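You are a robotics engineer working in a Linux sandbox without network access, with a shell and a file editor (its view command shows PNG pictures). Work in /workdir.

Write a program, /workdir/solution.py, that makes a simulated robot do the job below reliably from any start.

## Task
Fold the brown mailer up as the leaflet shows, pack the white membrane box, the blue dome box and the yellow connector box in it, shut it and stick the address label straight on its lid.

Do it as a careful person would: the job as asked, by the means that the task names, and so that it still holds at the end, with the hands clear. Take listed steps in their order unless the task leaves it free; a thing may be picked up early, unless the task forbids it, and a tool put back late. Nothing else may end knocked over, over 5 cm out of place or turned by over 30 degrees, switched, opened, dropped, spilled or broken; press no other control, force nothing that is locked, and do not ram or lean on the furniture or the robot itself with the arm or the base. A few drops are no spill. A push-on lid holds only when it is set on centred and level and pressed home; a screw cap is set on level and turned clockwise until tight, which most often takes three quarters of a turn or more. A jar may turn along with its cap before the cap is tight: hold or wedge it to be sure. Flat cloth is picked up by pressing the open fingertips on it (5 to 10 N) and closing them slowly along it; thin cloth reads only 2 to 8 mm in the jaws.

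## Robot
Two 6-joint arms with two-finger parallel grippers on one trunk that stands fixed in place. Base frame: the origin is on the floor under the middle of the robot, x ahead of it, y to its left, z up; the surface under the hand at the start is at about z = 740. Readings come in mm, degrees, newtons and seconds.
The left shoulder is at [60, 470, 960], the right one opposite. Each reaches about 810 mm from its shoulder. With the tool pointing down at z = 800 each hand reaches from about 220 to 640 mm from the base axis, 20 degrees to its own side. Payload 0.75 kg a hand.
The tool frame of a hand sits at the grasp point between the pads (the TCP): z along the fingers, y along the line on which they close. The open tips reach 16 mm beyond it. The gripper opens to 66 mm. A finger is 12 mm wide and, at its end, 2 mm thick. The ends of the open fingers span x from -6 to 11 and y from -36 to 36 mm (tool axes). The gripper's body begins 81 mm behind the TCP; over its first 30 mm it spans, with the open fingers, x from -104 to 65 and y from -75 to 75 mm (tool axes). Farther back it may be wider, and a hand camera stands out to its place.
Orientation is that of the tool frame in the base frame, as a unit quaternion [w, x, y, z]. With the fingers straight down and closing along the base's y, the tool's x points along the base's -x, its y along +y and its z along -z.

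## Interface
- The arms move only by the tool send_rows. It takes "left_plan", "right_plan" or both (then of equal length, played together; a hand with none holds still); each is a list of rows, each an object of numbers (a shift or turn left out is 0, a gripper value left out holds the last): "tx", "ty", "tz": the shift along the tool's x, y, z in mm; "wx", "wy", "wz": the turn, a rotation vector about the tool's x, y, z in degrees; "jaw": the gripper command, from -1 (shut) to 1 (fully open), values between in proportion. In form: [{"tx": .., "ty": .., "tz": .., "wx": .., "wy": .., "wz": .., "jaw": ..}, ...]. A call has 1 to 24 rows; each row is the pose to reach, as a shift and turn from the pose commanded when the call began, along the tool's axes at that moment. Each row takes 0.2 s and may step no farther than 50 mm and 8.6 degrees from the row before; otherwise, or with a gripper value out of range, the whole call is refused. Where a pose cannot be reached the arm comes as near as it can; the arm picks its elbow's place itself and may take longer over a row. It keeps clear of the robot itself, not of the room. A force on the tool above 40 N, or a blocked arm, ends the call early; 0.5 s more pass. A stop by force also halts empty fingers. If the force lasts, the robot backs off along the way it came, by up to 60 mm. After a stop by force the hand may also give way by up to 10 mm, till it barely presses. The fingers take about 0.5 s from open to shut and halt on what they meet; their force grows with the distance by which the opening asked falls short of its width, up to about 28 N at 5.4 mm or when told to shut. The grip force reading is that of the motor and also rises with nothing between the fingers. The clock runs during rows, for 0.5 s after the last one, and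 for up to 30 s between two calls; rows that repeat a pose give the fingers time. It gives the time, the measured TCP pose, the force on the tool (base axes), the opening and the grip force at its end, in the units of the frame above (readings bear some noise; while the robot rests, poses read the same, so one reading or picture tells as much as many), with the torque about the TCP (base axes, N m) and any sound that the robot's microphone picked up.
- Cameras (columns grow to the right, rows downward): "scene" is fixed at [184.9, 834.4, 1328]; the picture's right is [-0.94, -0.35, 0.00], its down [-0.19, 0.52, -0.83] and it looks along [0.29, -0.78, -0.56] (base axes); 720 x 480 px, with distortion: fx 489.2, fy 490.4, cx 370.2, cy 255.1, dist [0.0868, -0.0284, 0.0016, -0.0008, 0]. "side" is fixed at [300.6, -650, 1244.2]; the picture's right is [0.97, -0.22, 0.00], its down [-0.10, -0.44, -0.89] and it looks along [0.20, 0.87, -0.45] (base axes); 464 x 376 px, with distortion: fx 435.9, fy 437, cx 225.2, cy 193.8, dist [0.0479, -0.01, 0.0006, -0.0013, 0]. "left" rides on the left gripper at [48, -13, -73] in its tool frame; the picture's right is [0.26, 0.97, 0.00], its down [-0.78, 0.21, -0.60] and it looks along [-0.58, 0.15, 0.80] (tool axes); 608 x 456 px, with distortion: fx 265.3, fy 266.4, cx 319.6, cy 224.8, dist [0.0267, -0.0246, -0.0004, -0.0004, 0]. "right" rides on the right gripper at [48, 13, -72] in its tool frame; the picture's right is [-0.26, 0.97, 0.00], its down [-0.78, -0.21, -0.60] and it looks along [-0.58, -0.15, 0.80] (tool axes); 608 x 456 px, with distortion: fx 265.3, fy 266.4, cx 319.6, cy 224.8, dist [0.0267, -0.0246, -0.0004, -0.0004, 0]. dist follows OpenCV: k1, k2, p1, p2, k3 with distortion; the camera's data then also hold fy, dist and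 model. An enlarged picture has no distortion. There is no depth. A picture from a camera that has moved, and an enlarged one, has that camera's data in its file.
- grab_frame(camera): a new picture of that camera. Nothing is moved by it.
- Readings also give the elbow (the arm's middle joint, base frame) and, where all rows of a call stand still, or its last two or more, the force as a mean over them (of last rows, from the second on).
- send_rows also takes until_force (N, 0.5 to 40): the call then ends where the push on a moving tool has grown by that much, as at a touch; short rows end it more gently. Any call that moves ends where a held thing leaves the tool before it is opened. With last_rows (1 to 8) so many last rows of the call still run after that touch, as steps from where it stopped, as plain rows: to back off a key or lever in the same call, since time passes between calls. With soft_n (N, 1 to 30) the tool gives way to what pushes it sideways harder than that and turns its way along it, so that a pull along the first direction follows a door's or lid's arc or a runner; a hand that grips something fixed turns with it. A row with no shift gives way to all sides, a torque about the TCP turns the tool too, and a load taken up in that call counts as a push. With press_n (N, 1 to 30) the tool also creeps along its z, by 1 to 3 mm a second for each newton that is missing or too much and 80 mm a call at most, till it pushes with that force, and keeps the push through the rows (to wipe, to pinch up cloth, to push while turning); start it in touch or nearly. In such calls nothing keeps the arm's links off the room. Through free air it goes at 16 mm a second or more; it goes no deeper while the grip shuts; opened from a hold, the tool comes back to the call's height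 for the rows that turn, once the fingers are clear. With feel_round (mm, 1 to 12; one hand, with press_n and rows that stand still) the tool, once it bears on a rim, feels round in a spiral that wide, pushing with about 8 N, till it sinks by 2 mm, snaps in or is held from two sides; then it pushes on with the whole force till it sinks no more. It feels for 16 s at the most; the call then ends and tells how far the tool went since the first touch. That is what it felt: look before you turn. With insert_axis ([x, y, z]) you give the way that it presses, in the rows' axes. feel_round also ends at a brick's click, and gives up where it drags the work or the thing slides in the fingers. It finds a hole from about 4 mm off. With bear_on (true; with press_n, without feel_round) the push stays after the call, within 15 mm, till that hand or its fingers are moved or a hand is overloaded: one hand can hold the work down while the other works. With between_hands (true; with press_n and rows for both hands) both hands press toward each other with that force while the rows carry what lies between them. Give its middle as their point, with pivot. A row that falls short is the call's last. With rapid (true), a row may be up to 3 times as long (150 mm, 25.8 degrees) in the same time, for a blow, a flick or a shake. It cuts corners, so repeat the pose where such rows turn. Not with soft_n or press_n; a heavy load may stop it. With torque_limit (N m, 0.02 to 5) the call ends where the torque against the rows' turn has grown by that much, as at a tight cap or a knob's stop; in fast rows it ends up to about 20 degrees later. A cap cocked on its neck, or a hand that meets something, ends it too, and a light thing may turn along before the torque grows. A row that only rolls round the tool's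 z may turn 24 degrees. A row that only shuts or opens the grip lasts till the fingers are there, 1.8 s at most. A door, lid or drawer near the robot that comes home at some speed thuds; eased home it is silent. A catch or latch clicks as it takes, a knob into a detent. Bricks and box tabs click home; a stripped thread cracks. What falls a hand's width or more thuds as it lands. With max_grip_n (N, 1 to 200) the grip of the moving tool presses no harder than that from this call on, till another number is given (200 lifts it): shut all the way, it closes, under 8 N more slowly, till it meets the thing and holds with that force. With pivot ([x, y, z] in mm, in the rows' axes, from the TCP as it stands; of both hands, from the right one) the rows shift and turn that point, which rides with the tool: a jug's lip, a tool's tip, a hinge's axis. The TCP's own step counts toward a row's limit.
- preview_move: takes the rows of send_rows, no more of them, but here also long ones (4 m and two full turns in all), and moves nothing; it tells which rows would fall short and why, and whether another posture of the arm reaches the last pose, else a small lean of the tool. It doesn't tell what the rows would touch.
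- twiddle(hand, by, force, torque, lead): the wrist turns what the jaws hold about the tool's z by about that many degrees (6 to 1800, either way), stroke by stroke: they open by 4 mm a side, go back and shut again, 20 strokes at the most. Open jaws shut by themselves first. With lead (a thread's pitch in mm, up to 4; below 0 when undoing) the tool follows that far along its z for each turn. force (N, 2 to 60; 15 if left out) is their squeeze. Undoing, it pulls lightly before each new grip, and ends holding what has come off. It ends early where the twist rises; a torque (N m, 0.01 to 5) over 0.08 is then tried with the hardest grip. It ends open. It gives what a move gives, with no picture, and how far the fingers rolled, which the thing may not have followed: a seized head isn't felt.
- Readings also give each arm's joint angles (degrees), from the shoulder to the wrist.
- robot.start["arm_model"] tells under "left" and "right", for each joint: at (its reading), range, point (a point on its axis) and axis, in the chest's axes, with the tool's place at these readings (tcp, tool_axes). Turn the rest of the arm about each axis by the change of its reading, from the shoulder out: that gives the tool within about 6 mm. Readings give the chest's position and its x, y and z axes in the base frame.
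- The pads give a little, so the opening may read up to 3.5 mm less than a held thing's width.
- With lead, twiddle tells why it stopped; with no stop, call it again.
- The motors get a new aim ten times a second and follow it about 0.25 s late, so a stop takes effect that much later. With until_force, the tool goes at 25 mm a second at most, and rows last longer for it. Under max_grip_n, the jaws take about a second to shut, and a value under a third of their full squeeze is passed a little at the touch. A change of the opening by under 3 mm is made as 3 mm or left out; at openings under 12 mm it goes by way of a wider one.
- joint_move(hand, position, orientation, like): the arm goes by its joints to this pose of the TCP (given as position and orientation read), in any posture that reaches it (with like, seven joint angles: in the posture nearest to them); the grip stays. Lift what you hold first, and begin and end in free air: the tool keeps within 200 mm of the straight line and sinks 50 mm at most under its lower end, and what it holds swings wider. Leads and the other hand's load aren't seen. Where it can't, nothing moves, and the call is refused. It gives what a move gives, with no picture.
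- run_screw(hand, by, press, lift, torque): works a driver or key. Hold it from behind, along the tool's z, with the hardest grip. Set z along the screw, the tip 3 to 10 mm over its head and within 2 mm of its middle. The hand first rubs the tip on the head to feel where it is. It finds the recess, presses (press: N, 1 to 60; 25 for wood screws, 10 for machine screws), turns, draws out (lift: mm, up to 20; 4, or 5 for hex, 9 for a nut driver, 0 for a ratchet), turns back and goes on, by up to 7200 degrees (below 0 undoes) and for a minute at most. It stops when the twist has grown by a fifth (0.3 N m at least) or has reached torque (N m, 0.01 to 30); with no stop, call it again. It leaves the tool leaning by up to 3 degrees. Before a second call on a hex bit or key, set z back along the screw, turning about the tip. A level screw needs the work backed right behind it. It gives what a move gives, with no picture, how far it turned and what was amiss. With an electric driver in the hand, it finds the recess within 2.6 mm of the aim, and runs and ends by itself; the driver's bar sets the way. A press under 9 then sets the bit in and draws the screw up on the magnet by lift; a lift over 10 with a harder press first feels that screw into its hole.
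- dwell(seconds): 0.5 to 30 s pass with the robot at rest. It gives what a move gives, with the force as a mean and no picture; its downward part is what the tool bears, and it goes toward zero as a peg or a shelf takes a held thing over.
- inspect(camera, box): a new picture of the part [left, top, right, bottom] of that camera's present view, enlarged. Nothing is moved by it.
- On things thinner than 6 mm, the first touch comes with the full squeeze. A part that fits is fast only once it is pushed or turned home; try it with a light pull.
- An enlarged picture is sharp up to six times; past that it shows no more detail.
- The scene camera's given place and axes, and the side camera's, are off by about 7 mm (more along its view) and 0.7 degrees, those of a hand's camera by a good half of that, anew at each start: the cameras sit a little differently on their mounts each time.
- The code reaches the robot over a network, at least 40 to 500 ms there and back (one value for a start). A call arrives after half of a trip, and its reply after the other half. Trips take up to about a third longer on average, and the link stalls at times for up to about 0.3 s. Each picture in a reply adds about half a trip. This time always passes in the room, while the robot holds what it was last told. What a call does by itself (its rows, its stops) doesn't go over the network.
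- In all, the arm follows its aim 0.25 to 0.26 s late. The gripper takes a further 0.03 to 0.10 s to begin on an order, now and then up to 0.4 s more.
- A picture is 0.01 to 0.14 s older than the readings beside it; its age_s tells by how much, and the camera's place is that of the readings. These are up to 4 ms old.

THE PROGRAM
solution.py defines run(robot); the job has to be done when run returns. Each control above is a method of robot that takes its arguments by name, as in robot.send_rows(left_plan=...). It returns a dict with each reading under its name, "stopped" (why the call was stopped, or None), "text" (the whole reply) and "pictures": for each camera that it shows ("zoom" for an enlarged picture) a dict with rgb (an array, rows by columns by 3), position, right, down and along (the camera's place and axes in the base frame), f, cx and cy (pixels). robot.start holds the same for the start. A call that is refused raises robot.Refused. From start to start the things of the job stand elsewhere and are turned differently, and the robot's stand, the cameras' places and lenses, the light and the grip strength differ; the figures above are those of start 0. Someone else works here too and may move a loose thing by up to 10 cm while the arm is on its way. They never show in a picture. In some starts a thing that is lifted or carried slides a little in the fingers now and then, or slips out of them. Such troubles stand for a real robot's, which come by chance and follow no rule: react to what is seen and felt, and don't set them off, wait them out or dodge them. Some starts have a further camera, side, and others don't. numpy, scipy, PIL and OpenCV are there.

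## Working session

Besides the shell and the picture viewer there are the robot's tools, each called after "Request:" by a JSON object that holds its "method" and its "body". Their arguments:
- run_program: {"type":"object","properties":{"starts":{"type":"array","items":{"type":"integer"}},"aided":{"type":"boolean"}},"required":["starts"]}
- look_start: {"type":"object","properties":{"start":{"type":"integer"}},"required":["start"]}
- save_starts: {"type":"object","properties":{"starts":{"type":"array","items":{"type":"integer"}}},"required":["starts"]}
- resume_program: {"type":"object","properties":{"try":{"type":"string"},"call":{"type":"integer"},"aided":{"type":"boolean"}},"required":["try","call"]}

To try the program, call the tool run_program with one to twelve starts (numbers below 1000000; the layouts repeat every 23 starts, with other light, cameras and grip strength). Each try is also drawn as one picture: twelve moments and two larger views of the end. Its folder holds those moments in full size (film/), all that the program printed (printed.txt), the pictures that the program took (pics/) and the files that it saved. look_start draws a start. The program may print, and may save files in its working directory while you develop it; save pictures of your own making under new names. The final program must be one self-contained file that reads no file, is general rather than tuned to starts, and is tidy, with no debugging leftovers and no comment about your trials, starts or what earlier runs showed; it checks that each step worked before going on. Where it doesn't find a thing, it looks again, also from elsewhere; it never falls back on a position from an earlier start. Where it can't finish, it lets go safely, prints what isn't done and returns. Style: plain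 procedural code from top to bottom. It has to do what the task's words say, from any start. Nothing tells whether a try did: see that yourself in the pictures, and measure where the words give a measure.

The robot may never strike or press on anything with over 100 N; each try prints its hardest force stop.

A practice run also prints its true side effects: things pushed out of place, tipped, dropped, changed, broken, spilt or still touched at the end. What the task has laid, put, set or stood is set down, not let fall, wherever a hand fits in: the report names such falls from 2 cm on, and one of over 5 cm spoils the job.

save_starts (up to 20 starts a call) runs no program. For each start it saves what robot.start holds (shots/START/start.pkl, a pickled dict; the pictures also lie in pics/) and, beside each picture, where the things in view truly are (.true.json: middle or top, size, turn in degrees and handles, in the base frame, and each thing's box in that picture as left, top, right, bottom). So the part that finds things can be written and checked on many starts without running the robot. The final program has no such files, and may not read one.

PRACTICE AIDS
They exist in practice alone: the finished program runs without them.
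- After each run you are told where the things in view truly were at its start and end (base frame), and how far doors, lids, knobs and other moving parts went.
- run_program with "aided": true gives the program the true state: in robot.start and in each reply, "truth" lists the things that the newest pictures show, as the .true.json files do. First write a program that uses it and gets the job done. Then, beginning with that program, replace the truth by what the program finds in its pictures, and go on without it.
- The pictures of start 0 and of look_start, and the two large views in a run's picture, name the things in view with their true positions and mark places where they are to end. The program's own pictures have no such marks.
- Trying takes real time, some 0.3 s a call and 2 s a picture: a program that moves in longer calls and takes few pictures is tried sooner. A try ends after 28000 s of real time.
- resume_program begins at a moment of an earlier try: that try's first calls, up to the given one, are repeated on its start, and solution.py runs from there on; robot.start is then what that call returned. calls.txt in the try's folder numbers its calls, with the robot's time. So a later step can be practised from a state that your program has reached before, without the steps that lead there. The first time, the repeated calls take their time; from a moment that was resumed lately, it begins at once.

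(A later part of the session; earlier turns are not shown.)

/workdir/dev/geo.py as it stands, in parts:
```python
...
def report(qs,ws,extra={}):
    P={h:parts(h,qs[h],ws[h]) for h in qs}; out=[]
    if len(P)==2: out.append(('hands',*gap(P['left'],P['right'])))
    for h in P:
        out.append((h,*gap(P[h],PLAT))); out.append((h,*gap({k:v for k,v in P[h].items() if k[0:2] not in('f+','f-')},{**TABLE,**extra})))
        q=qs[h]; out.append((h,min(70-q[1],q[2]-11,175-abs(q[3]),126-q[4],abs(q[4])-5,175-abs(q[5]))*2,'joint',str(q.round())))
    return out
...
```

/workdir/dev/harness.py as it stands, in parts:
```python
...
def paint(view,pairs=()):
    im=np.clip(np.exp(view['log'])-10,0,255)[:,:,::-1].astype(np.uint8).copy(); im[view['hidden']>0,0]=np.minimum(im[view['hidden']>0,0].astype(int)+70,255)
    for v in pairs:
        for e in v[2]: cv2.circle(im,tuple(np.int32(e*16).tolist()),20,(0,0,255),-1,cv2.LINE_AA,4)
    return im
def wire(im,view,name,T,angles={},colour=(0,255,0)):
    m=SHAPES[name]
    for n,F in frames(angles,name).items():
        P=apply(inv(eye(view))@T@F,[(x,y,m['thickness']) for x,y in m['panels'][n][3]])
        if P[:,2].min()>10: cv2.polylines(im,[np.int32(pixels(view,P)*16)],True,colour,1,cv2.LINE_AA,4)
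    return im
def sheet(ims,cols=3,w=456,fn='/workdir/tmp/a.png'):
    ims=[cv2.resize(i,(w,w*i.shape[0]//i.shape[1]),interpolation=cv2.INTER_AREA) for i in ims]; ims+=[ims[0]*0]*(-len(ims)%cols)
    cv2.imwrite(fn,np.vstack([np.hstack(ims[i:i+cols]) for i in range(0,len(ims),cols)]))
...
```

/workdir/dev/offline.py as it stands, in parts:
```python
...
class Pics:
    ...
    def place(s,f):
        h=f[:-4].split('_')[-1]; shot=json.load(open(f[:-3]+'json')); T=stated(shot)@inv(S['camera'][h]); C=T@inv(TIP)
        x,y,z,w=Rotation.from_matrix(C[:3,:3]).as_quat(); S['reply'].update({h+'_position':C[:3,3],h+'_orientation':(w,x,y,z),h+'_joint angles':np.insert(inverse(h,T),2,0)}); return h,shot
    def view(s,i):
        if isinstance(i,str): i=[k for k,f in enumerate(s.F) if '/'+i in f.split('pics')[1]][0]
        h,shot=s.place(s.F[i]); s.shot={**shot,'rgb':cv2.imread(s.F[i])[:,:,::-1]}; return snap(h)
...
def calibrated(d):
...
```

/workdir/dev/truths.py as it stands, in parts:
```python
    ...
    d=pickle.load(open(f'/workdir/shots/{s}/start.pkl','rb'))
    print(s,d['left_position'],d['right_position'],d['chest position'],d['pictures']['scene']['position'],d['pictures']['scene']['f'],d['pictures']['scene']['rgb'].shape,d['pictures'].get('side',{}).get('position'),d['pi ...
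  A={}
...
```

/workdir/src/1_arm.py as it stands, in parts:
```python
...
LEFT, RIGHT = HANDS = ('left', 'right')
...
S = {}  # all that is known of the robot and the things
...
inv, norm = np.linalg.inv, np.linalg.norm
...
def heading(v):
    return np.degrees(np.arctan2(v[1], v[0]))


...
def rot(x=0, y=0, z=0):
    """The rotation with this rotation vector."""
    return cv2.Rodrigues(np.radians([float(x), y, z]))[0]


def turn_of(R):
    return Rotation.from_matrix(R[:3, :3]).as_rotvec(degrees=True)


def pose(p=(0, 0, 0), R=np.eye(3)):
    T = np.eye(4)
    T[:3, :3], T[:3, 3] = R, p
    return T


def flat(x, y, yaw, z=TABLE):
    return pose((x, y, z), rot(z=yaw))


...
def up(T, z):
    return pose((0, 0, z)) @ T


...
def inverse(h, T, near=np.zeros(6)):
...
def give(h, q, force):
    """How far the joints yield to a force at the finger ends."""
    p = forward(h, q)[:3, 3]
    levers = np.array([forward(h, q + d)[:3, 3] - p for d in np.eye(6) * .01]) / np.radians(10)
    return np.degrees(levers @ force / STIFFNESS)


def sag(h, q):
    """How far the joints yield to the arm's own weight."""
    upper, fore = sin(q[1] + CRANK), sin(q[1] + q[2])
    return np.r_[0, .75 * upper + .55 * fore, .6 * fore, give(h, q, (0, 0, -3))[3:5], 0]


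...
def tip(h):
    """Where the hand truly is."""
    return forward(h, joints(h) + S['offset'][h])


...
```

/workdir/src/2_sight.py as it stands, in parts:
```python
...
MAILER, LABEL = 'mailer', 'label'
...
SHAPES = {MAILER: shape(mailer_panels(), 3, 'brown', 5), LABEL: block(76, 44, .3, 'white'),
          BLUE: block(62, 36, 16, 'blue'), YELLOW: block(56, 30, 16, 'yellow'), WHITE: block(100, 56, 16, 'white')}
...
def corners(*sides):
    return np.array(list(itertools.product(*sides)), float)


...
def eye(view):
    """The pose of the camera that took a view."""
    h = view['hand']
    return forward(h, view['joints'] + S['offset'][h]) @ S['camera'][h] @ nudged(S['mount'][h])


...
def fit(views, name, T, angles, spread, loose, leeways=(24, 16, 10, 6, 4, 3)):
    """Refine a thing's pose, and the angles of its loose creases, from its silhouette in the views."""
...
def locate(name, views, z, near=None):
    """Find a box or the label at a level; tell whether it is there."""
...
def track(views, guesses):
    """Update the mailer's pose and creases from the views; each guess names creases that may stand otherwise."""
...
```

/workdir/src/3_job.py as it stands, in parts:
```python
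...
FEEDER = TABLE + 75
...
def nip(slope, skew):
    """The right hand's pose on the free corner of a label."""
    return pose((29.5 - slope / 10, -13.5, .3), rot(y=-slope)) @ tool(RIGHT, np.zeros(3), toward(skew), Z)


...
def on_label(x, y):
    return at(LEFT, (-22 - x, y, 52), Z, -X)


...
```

View /workdir/tmp/a.png

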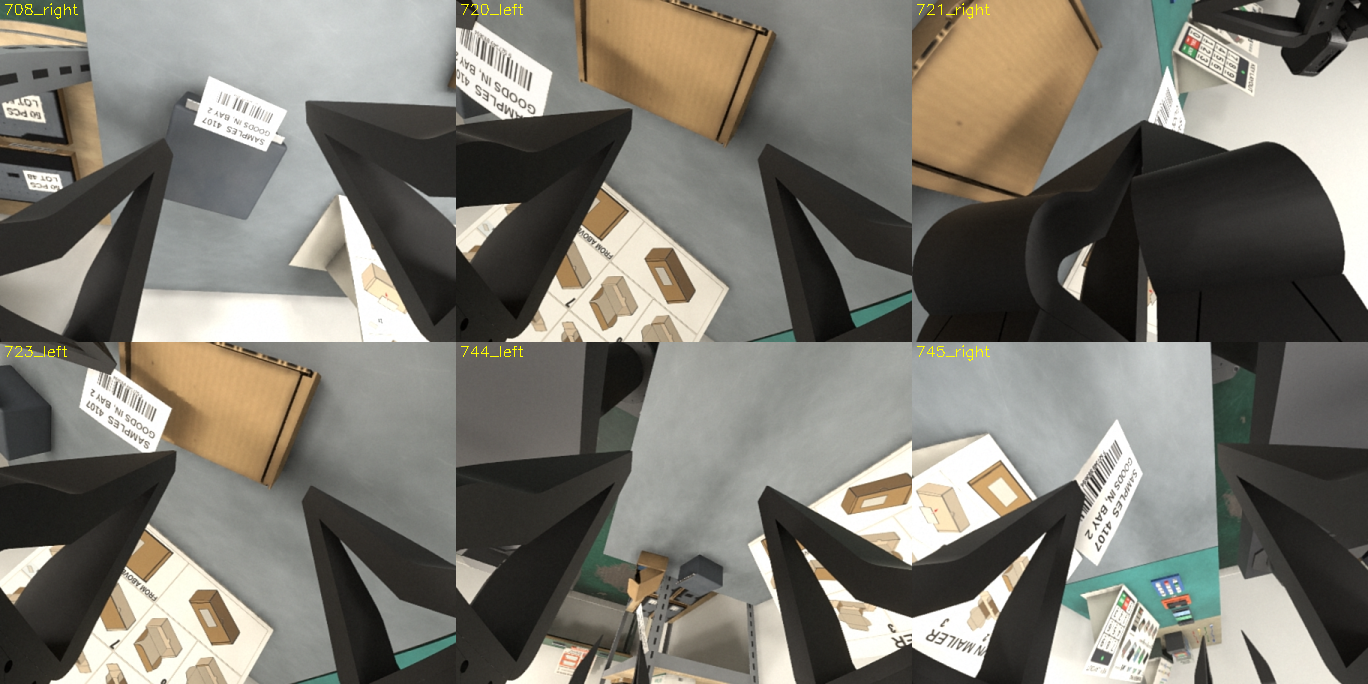

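```bash
cd /workdir; cat > tmp/t.py <<'E'
from offline import *
import geo,harness
P=calibrated('114_start72')
main.locate(LABEL,P.V,FEEDER); print('label',S[LABEL][:3,3],heading(S[LABEL][:,0]))
S['reply']['right_gripper_width']=66
main.locate(LABEL,[P.view('708')],FEEDER,S[LABEL]); print('label',S[LABEL][:3,3],heading(S[LABEL][:,0]))
S[MAILER]=flat(368,102,-79); S['angles']={n:90 for n in SHAPES[MAILER]['panels'] if n!='base'}
P.place([f for f in P.F if '/721' in f][0]); S['reply']['right_gripper_width']=0
main.track([P.view('720'),P.view('721')],()); print(S[MAILER][:3,3],heading(S[MAILER][:,0]))
def holder(slope,z=0): return S[MAILER] @ pose((22 - 38, 0, 51 + z), rot(y=-slope)) @ pose((38, 0, 0)) @ grip
for skew in (-30,-15,8,20):
    grip=pose(-2.5*X)@nip(0,skew); D=inv(holder(24,85))@tip(RIGHT); print(skew,D[:3,3],turn_of(D))
    if norm(turn_of(D))<4: break
TR=up(tip(RIGHT),-61); S['reply']['right_position']=S['reply']['right_position']-(0,0,61); v=P.view('723'); g0=grip
R=[]
for sh in corners((-12,0,12),(-12,0,12),(-20,0,20)):
    f=fit([v], LABEL, TR @ inv(grip)@flat(*sh,0), {}, (8, 8, 2, 4, 6, 15), {}, (30, 20, 12, 6, 4, 3)); D=inv(TR@inv(grip))@f['pose']; R.append(f)
    print(sh,round(f['share'],2),f['hits'],D[:3,3].round(),turn_of(D).round())
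f=max(R,key=lambda f:f['share'])
sheet([wire(wire(paint(v,f['pairs']),v,LABEL,f['pose']),v,LABEL,TR@inv(g0),{},(255,0,0))[:228,50:354]],1,608); grip=inv(f['pose'])@TR
print('grip',grip.round(2))
T=pose(holder(5)[:3,3],holder(28)[:3,:3]); print((inv(S[MAILER])@T).round(2)*[10,10,10,1])
for w in (0,12):
  for push in (0,14):
    qL=inverse(LEFT,on_label(-22,0))-S['offset'][LEFT]; qL=qL-sag(LEFT,qL)+give(LEFT,qL,-push*Z); qR=inverse(RIGHT,up(T,4))-S['offset'][RIGHT]; qR-=sag(RIGHT,qR)
    print(w,push,qR,[(a,round(b),c,d) for a,b,c,d in geo.report({LEFT:qL,RIGHT:qR},{LEFT:16,RIGHT:w}) if b<45 or c=='joint'])
E
dev/py /workdir/tmp/t.py; cat dev/geo.py; cat shots/72/pics/*right*.true.json | head -c 1500
```

```text
#0  label ok 0.81 0.97/606 512,-249,-100 ?
label [ 511.9 -248.5  815.0] -100.23315788289207
#0  label ok 0.85 0.96/93 511,-249,-101 ?
label [ 510.6 -248.5  815.0] -100.56409903188249
#0  LOOK 0.98/202 was ? is ?
[369.3 103.2 740.0] -78.80578658262215
-30 [3.2 1.1 3.5] [-0.2  0.5  0.3]
[-12.0 -12.0 -20.0] 0.02 1 [-12.0 -13.0  -0.0] [ -0.0   0.0 -22.0]
[-12.0 -12.0   0.0] 0.05 3 [-11.0 -16.0  -0.0] [-1.0 -0.0 16.0]
[-12.0 -12.0  20.0] 0.04 3 [-15.0  -7.0   0.0] [ 0.0 -0.0 23.0]
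[-12.0   0.0 -20.0] 0.03 2 [-13.0  -1.0  -0.0] [  0.0   1.0 -36.0]
[-12.0   0.0   0.0] 0.24 17 [-10.0  26.0   0.0] [ -1.0   3.0 -20.0]
[-12.0   0.0  20.0] 0.24 17 [-10.0  26.0   0.0] [ -1.0   4.0 -20.0]
[-12.0  12.0 -20.0] 0.28 19 [-6.0 25.0  0.0] [ -1.0   1.0 -21.0]
[-12.0  12.0   0.0] 0.28 19 [-6.0 25.0  0.0] [ -1.0   2.0 -21.0]
[-12.0  12.0  20.0] 0.24 17 [-10.0  26.0   0.0] [ -1.0   3.0 -20.0]
[  0.0 -12.0 -20.0] 0.05 3 [ -1.0 -15.0  -0.0] [ -0.0   0.0 -27.0]
[  0.0 -12.0   0.0] 0.02 1 [ -2.0 -21.0  -0.0] [ -0.0   1.0 -10.0]
[  0.0 -12.0  20.0] 0.04 3 [-12.0 -12.0  -0.0] [ 0.0  2.0 26.0]
[  0.0   0.0 -20.0] 0.06 4 [ 9.0 -4.0  0.0] [ -0.0  -2.0 -22.0]
[0.0 0.0 0.0] 0.28 19 [-6.0 25.0  0.0] [ -0.0   3.0 -20.0]
[ 0.0  0.0 20.0] 0.09 6 [16.0  5.0  1.0] [-1.0 -5.0 37.0]
[  0.0  12.0 -20.0] 0.28 19 [-6.0 25.0 -0.0] [ -0.0   2.0 -21.0]
[ 0.0 12.0  0.0] 0.28 19 [-6.0 25.0 -0.0] [ -0.0   3.0 -21.0]
[ 0.0 12.0 20.0] 0.09 5 [ 6.0 22.0  0.0] [-1.0 -3.0 32.0]
[ 12.0 -12.0 -20.0] 0.1 4 [ 19.0 -21.0  -0.0] [ -0.0   0.0 -19.0]
[ 12.0 -12.0   0.0] 0.73 37 [19.0 15.0  2.0] [  4.0   5.0 -20.0]
[ 12.0 -12.0  20.0] 0.04 2 [ 28.0 -11.0   0.0] [0.0 2.0 8.0]
[ 12.0   0.0 -20.0] 0.98 50 [25.0 13.0  3.0] [ 11.0  19.0 -16.0]
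[12.0  0.0  0.0] 0.98 50 [25.0 13.0  3.0] [ 11.0  19.0 -16.0]
[12.0  0.0 20.0] 0.14 10 [26.0  5.0 -0.0] [-1.0 10.0 11.0]
[ 12.0  12.0 -20.0] 0.98 50 [25.0 13.0  2.0] [ 11.0  19.0 -16.0]
[12.0 12.0  0.0] 0.98 50 [25.0 13.0  2.0] [ 11.0  19.0 -16.0]
[12.0 12.0 20.0] 0.98 50 [25.0 13.0  2.0] [ 11.0  19.0 -16.0]
grip [[ -0.2  -0.3  -0.9   8.7]
 [ -1.0   0.1   0.2 -24.5]
 [  0.1   0.9  -0.4   4.3]
 [  0.0   0.0   0.0   1.0]]
[[ -2.5  -7.4  -6.3  30.1]
 [ -9.7   1.4   2.2 -24.5]
 [ -0.8   6.6  -7.5  59.4]
 [  0.0   0.0   0.0   1.0]]
0 0 [54.3 40.1 85.4 53.0 21.8 11.3] [('hands', -12, 'rail', 'rail'), ('left', 69, 'joint', '[50.0 36.0 85.0 -1.0 55.0 61.0]'), ('right', 34, 'joint', '[54.0 40.0 85.0 53.0 22.0 11.0]')]
0 14 [54.3 40.1 85.4 53.0 21.8 11.3] [('hands', -12, 'rail', 'f+1'), ('left', 66, 'joint', '[50.0 37.0 86.0 -1.0 55.0 61.0]'), ('right', 34, 'joint', '[54.0 40.0 85.0 53.0 22.0 11.0]')]
12 0 [54.3 40.1 85.4 53.0 21.8 11.3] [('hands', -12, 'rail', 'rail'), ('left', 69, 'joint', '[50.0 36.0 85.0 -1.0 55.0 61.0]'), ('right', 34, 'joint', '[54.0 40.0 85.0 53.0 22.0 11.0]')]
12 14 [54.3 40.1 85.4 53.0 21.8 11.3] [('hands', -11, 'rail', 'f+1'), ('left', 66, 'joint', '[50.0 37.0 86.0 -1.0 55.0 61.0]'), ('right', 34, 'joint', '[54.0 40.0 85.0 53.0 22.0 11.0]')]
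"offline clearance model"
from kin import *
from scipy.spatial import ConvexHull
import itertools
def box(x,y,z): return np.array(list(itertools.product(x,y,z)),float)
def hull(V,step=8):
    H=ConvexHull(V); pts=[]
    for s in H.simplices:
        a,b,c=V[s]; n=int(max(np.linalg.norm(a-b),np.linalg.norm(a-c),np.linalg.norm(b-c))/step)+1
        pts+=[a+(b-a)*i/n+(c-a)*j/n for i in range(n+1) for j in range(n+1-i)]
    pts=np.array(pts); _,i=np.unique(np.round(pts/step*1.3),axis=0,return_index=True)
    return dict(V=V,eq=np.unique(H.equations.round(5),axis=0),pts=np.r_[V,pts[i]],tri=H.simplices)
FING={s:hull(np.r_[box((-1,9),(0,2*s),(16.5,)),box((-20,29),(3*s,27*s),(-50,)),box((-18,18),(5*s,27*s),(-72,))],5) for s in (1,-1)}
BODY={'rail':hull(np.r_[box((-25,20),(-75,75),(-72,-96)),box((35,),(-20,20),(-92,-96))]),'motor':hull(box((-38,18),(-17,17),(-96,-132))),
 'd405':hull(np.r_[box((-105,),(-23,23),(-95,)),box((-114,),(-23,23),(-117,)),box((-70,),(-23,23),(-135,)),box((-40,),(-15,15),(-112,-132))]),'wrist':hull(box((-32,28),(-30,30),(-132,-222)),12)}
CAM={h:hull(box((47,67),(s*3,s*23),(-72,-94))) for h,s in SIDE.items()}
FORE=hull(box((0,320),(-32,32),(-22,22)),20)
def parts(h,q,w):
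    T=fk(h,q); P={k:(v,T) for k,v in BODY.items()}; P['cam']=(CAM[h],T)
    for s in (1,-1): P['f%+d'%s]=(FING[s],T@pose([0,s*w/2,0],np.eye(3)))
    R=rot('z',SIDE[h]*q[0])@rot('y',q[1]); P['fore']=(FORE,pose(SHOULDER[h]+R@[59.55,0,300],R@rot('y',q[2]-90)))
    return P
def d1(a,b):
    D=np.linalg.inv(b[1])@a[1]; p=a[0]['pts']@D[:3,:3].T+D[:3,3]; e=b[0]['eq']
    return (p@e[:,:3].T+e[:,3]).max(1).min()
def gap(A,B):
    best=(1e9,'','')
    for n,a in A.items():
        ca=a[1][:3,:3]@a[0]['V'].mean(0)+a[1][:3,3]; ra=np.linalg.norm(a[0]['V']-a[0]['V'].mean(0),axis=1).max()
        for m,b in B.items():
            cb=b[1][:3,:3]@b[0]['V'].mean(0)+b[1][:3,3]; rb=np.linalg.norm(b[0]['V']-b[0]['V'].mean(0),axis=1).max()
            if np.linalg.norm(ca-cb)-ra-rb>min(best[0],60): continue
            d=d1(a,b) if rb>300 else min(d1(a,b),d1(b,a))
            if d<best[0]: best=(d,n,m)
    return best
PLAT={'platform':(hull(box((-300,170),(-600,600),(795,833)),400),np.eye(4))}
TABLE={'table':(hull(box((200,900),(-600,600),(700,740)),400),np.eye(4))}
def report(qs,ws,extra={}):
    P={h:parts(h,qs[h],ws[h]) for h in qs}; out=[]
    if len(P)==2: out.append(('hands',*gap(P['left'],P['right'])))
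    for h in P:
        out.append((h,*gap(P[h],PLAT))); out.append((h,*gap({k:v for k,v in P[h].items() if k[0:2] not in('f+','f-')},{**TABLE,**extra})))
        q=qs[h]; out.append((h,min(70-q[1],q[2]-11,175-abs(q[3]),126-q[4],abs(q[4])-5,175-abs(q[5]))*2,'joint',str(q.round())))
    return out
from boxmodel import PANELS,frames
CARD={n:hull(np.array([(x,y,z) for x,y in v[3] for z in (-1.5,1.5)]),10) for n,v in PANELS.items()}
def card(M,ang): return {n:(CARD[n],M@F) for n,F in frames(ang).items()}
{"time_s": 0.0, "things": [{"name": "brown mailer", "centre": [324.0, 47.0, 741.0], "size": [186.0, 97.0, 3.0], "yaw": -99.0, "tilt": 0, "foot_top_z": [740.0, 743.0], "box": [331, 8, 513, 129]}, {"name": "white membrane box", "centre": [504.0, 283.0, 748.0], "size": [100.0, 56.0, 16.0], "yaw": 157.0, "tilt": 0, "foot_top_z": [740.0, 756.0], "box": [591, 124, 648, 146]}, {"name": "brown mailer inside", "top": [328.0, 47.0, 743.0], "size": [142.0, 70.0], "yaw": -99.0}, {"name": "blue dome box", "centre": [519.0, 430.0, 748.0], "size": [62.0, 36.0, 16.0], "yaw": -121.0, "tilt": 0, "foot_top_z": [740.0, 756.0], "box": [674, 131, 696, 153]}, {"name": "yellow connector box", "centre": [435.0, 376.0, 748.0], "size": [56.0, 30.0, 16.0], "yaw": -102.0, "tilt": 0, "foot_top_z": [740.0, 756.0], "box": [654, 81, 692, 120]}, {"name": "address label", "centre": [513.0, -253.0, 815.0], "size": [76.0, 44.0, 0.0], "yaw": -101.0, "tilt": 0, "foot_top_z": [815.0, 816.0], "box": [217, 264, 267, 285]}, {"name": "brown mailer right outer wall", "centre": [305.0, -69.0, 741.0], "moves": "turns", "axis": [-0.99, 0.16, 0.0], "pivot": [309.0, -45.0, 741.0], "now": -0.0, "shut_open": [90.0, 0.0], "box": [285, 37, 338, 134]}, {"name": "brown mailer right wall top", "centre": [301.0, -97.0, 741.0], "moves":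 "turns", "axis": [-0.99, 0.16, 0.0], "pivot": [302.0, -93.0, 741.0], "now": 0.0, "shut_open": [90.0, 0.0], "box": [281, 48, 301, 131]}, {"name": "brown mailer right front ear", "centre": [236.0, -50.0
```

View /workdir/tmp/a.png

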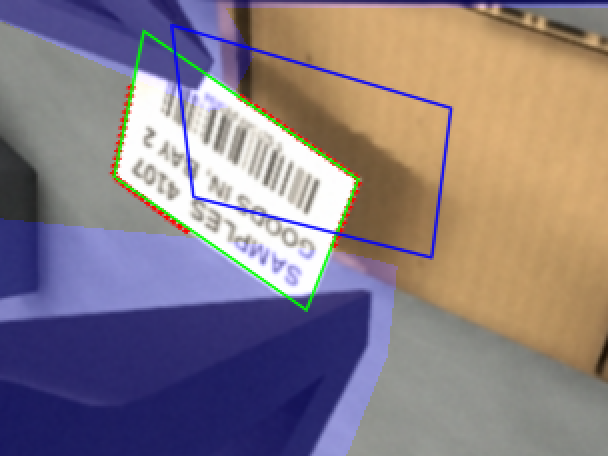

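```bash
cd /workdir; cat dev/labels.py; for r in 110 111 112 113; do dev/py /workdir/dev/labels.py $r 2>/dev/null | cut -c1-190; done | head -70; ls shots | tr '\n' ' '
```

```text
import sys,glob,re
from harness import *
for d in sorted(sum([glob.glob('/workdir/runs/%s_*'%a) for a in sys.argv[1:]],[])):
    R=dict(load(d+'/replies.pkl')); L=[l for l in open(d+'/full.txt')]
    i=next((i for i,l in enumerate(L) if l.startswith('== lay the label')),None)
    if i is None: continue
    N=[l for l in L[i:] if re.match(r'#\d+ \d+ ',l)]
    j=next((j for j,l in enumerate(N) if ' bear:' in l),None)
    if j is None: continue
    ns=[int(l.split()[0][1:]) for l in N]; M=None; T={}; A={}; B=None
    for n in sorted(R):
        D=digest(R[n].get('truth')); M=D.get(MAILER,M); B=D.get(LABEL,B); T[n]=M; A[n]=B
    def rel(n):
        m=T[n]; p=inv(flat(m[0],m[1],m[3]))@[*A[n][:3],1]; return f0([*p[:3],wrap(A[n][3]-m[3]),A[n][4]])
    print(d[-11:],N[j-1].split()[3],rel(ns[j-1]),'| FL',f0(R[ns[j+2]]['left_contact_force']),*['| %s m%.0f %s F%s'%(N[k].split()[3],norm(np.subtract(T[ns[k]][:2],T[ns[j]][:2])),rel(ns[k]),f0(R[ns[k]]['right_contact_force'])) for k in (j+3,j+4)],'| m%.0f'%norm(np.subtract(T[ns[j+5]][:2],T[ns[j]][:2])),'end',rel(ns[-1]))
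110_start23 r53,-15,55 22,0,55,0,3 | FL 1,-0,4 | r50,-16,61 m0 22,1,55,0,2 F2,3,-3 | r75,-22,60 m0 23,1,50,0,3 F3,4,-2 | m0 end 23,1,50,0,3
110_start28 r46,-21,57 22,-3,56,1,3 | FL -1,1,2 | r46,-19,60 m1 22,-2,55,1,3 F1,3,-3 | r71,-26,60 m1 23,-2,50,1,3 F2,4,-2 | m1 end 24,-2,50,1,3
110_start29 r48,-19,58 19,-1,56,0,3 | FL 0,-1,2 | r47,-18,60 m1 19,-1,55,0,2 F2,2,-2 | r72,-25,60 m1 20,-1,50,0,2 F2,4,-3 | m1 end 20,-1,50,0,3
110_start35 r48,-18,56 19,-2,56,2,4 | FL 2,-1,1 | r47,-18,59 m0 20,-2,55,1,3 F2,2,-2 | r73,-25,59 m0 21,-1,50,1,3 F3,4,-3 | m0 end 20,-2,50,1,3
110_start37 r48,-19,56 21,-0,56,1,3 | FL 0,-0,4 | r46,-20,62 m1 20,-0,56,1,2 F2,4,-1 | r71,-25,61 m1 21,-0,50,1,2 F2,3,-4 | m1 end 21,-0,50,1,3
110_start44 r50,-16,55 21,-0,56,2,4 | FL -1,1,4 | r50,-14,59 m1 21,-0,54,2,3 F2,3,-3 | r74,-18,59 m1 22,-0,50,2,3 F2,4,-3 | m1 end 22,-0,50,1,3
110_start45 r47,-13,58 22,-0,56,-1,2 | FL 0,0,0 | r48,-13,58 m1 22,1,54,0,3 F3,3,-4 | r71,-20,60 m1 23,1,51,0,3 F2,3,-2 | m1 end 23,1,51,0,3
111_start24 r45,-17,57 19,-1,56,1,1 | FL 1,-1,6 | r43,-17,63 m0 19,-1,56,1,2 F1,2,-2 | r68,-28,61 m0 20,-1,50,1,3 F2,3,-2 | m0 end 20,-1,50,1,3
111_start25 r47,-13,58 24,2,57,0,2 | FL 2,-2,7 | r47,-15,62 m0 23,2,56,0,2 F1,4,1 | r67,-30,61 m0 24,2,51,0,2 F2,4,-1 | m0 end 24,2,50,0,3
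111_start26 r48,-14,56 21,-2,56,-2,2 | FL 1,-1,1 | r46,-14,62 m1 21,-2,56,-2,2 F2,4,-1 | r70,-30,60 m3 22,-3,51,-2,2 F2,4,-2 | m3 end 22,-2,50,-2,3
111_start27 r50,-18,56 22,-3,56,-1,0 | FL -2,3,4 | r50,-16,59 m0 22,-2,55,-1,1 F2,2,-3 | r73,-25,59 m0 23,-2,50,-1,1 F2,4,-3 | m0 end 23,-2,50,0,3
111_start30 r48,-23,60 21,-10,57,4,7 | FL 1,-0,3 | r48,-23,64 m1 24,-10,56,1,3 F0,2,-0 | r70,-22,63 m2 25,-9,50,1,3 F3,4,-2 | m2 end 25,-9,50,1,3
111_start32 r48,-18,56 20,-1,56,1,4 | FL 3,-1,7 | r46,-15,61 m0 19,0,55,1,3 F3,3,-3 | r70,-26,61 m0 21,-0,50,1,3 F2,3,-2 | m0 end 21,-0,50,1,3
111_start33 r49,-18,56 20,-2,56,2,3 | FL 1,0,1 | r47,-16,60 m2 20,-2,55,2,1 F2,2,-3 | r72,-24,60 m2 21,-2,51,2,2 F2,2,-3 | m2 end 21,-2,50,2,3
111_start34 r48,-18,58 20,-2,55,0,2 | FL 1,-2,4 | r47,-17,60 m0 20,-2,54,0,3 F0,1,-3 | r72,-25,61 m0 21,-1,50,0,3 F2,3,-4 | m0 end 21,-1,50,0,3
111_start36 r52,-15,56 21,-0,56,-1,2 | FL 0,0,2 | r53,-15,57 m2 21,-0,55,-2,3 F1,2,-3 | r76,-20,58 m26 21,-0,54,-1,2 F3,3,-5 | m74 end 22,-1,50,-1,2
111_start40 r50,-15,59 20,-1,57,-1,5 | FL 0,1,4 | r52,-15,59 m0 22,-1,54,-1,1 F4,3,-3 | r76,-13,58 m0 22,-1,51,-1,2 F4,4,-3 | m0 end 22,-1,50,-1,3
111_start54 r50,-15,60 21,0,57,1,6 | FL 0,-1,6 | r47,-15,65 m0 20,0,57,0,3 F2,3,-2 | r73,-28,62 m0 24,1,50,0,3 F2,3,-2 | m0 end 24,1,50,0,3
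111_start61 r45,-16,60 21,-2,59,-2,9 | FL 0,-1,3 | r45,-16,59 m1 22,-3,56,-2,5 F2,3,-2 | r69,-17,59 m1 23,-3,50,-2,2 F4,3,-3 | m1 end 23,-3,50,-2,3
112_start46 r51,-14,58 23,-1,57,1,4 | FL -2,2,13 | r48,-14,63 m0 22,-0,57,1,5 F2,2,-2 | r73,-27,62 m0 24,0,51,1,5 F2,2,-2 | m0 end 24,0,50,1,3
112_start51 r47,-16,58 23,-2,57,-1,4 | FL 1,-1,11 | r46,-17,63 m1 24,-2,56,-1,4 F2,4,-1 | r69,-32,62 m1 25,-2,52,-1,4 F2,3,-3 | m1 end 25,-3,50,-1,3
112_start52 r52,-11,58 22,0,56,-1,2 | FL -1,2,15 | r51,-13,61 m0 22,0,55,-1,3 F2,3,-2 | r73,-26,63 m0 23,1,50,-1,3 F2,3,-4 | m0 end 24,1,50,0,3
112_start60 r51,-20,58 22,-1,56,1,3 | FL -1,0,11 | r48,-20,64 m0 21,-1,56,1,4 F2,4,-2 | r75,-31,63 m0 22,-0,51,1,4 F3,3,-4 | m0 end 22,-0,50,1,3
112_start64 r48,-14,60 20,1,57,2,3 | FL 2,-3,10 | r45,-14,64 m0 20,1,57,1,3 F2,4,-1 | r71,-27,62 m0 22,1,50,1,3 F2,3,-2 | m0 end 22,1,50,1,3
112_start67 r48,-18,57 18,-0,56,1,4 | FL -1,2,13 | r46,-16,61 m0 18,-0,55,1,3 F2,3,-3 | r73,-23,64 m0 19,0,50,1,3 F3,4,-2 | m0 end 20,0,50,1,3
0 1 10 1000 1001 1002 1003 1004 1005 1006 1007 1008 1009 1010 1011 1012 1013 1014 1015 1016 1017 1018 1019 1020 1021 1022 1023 1024 1025 1026 1027 1028 1029 1030 1031 1032 1033 1034 1035 1036 1037 1038 1039 11 12 13 14 15 16 17 18 19 2 20 21 22 23 24 25 26 27 28 29 3 30 31 32 33 34 35 36 37 38 39 4 5 6 69 7 72 8 9 
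```

```bash
cd /workdir; cat > tmp/t2.py <<'E'
from offline import *
import geo,harness
P=calibrated('114_start72')
main.locate(LABEL,P.V,FEEDER)
S[MAILER]=flat(368,102,-79); S['angles']={n:90 for n in SHAPES[MAILER]['panels'] if n!='base'}
P.place([f for f in P.F if '/721' in f][0]); S['reply']['right_gripper_width']=0
v0,v1=P.view('720'),P.view('721'); main.track([v0,v1],())
grip=pose(-2.5*X)@nip(0,-30); T0=tip(RIGHT)
TR=up(tip(RIGHT),-61); S['reply']['right_position']=S['reply']['right_position']-(0,0,61); v2=P.view('723')
e=main.eye
v2['fix']=T0@inv(TR)
main.eye=lambda v: v.get('fix',np.eye(4))@e(v); harness.eye=main.eye
for vs in ([v0],[v2],[v0,v2],[v0,v1,v2]):
  R=[]
  for sh in corners((0,12,24),(0,12),(-20,0)):
    R.append(fit(vs, LABEL, T0 @ inv(grip)@flat(*sh,0), {}, (15, 15, 15, 20, 20, 20), {}, (30, 20, 12, 6, 4, 3)))
  f=max(R,key=lambda f:f['share']); D=inv(T0@inv(grip))@f['pose']; g=inv(f['pose'])@T0
  print(round(f['share'],2),f['hits'],D[:3,3].round(),turn_of(D).round(),'tip in label',g[:3,3].round())
sheet([wire(wire(paint(v,[p]),v,LABEL,f['pose']),v,LABEL,T0@inv(grip),{},(255,0,0)) for v,p in zip(vs,f['pairs'])],3,456)
E
dev/py /workdir/tmp/t2.py
```

```text
#0  label ok 0.81 0.97/606 512,-249,-100 ?
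#0  LOOK 0.98/202 was ? is ?
0.95 18 [29.0  9.0  2.0] [ -0.0   7.0 -21.0] tip in label [  6.0 -21.0  -1.0]
0.98 49 [24.0 12.0  6.0] [ 10.0  20.0 -16.0] tip in label [ 11.0 -24.0   1.0]
0.99 70 [26.0 13.0 -0.0] [ 11.0  18.0 -15.0] tip in label [  7.0 -25.0   7.0]
0.99 92 [22.0 11.0  5.0] [ 10.0  20.0 -15.0] tip in label [ 12.0 -23.0   2.0]
```

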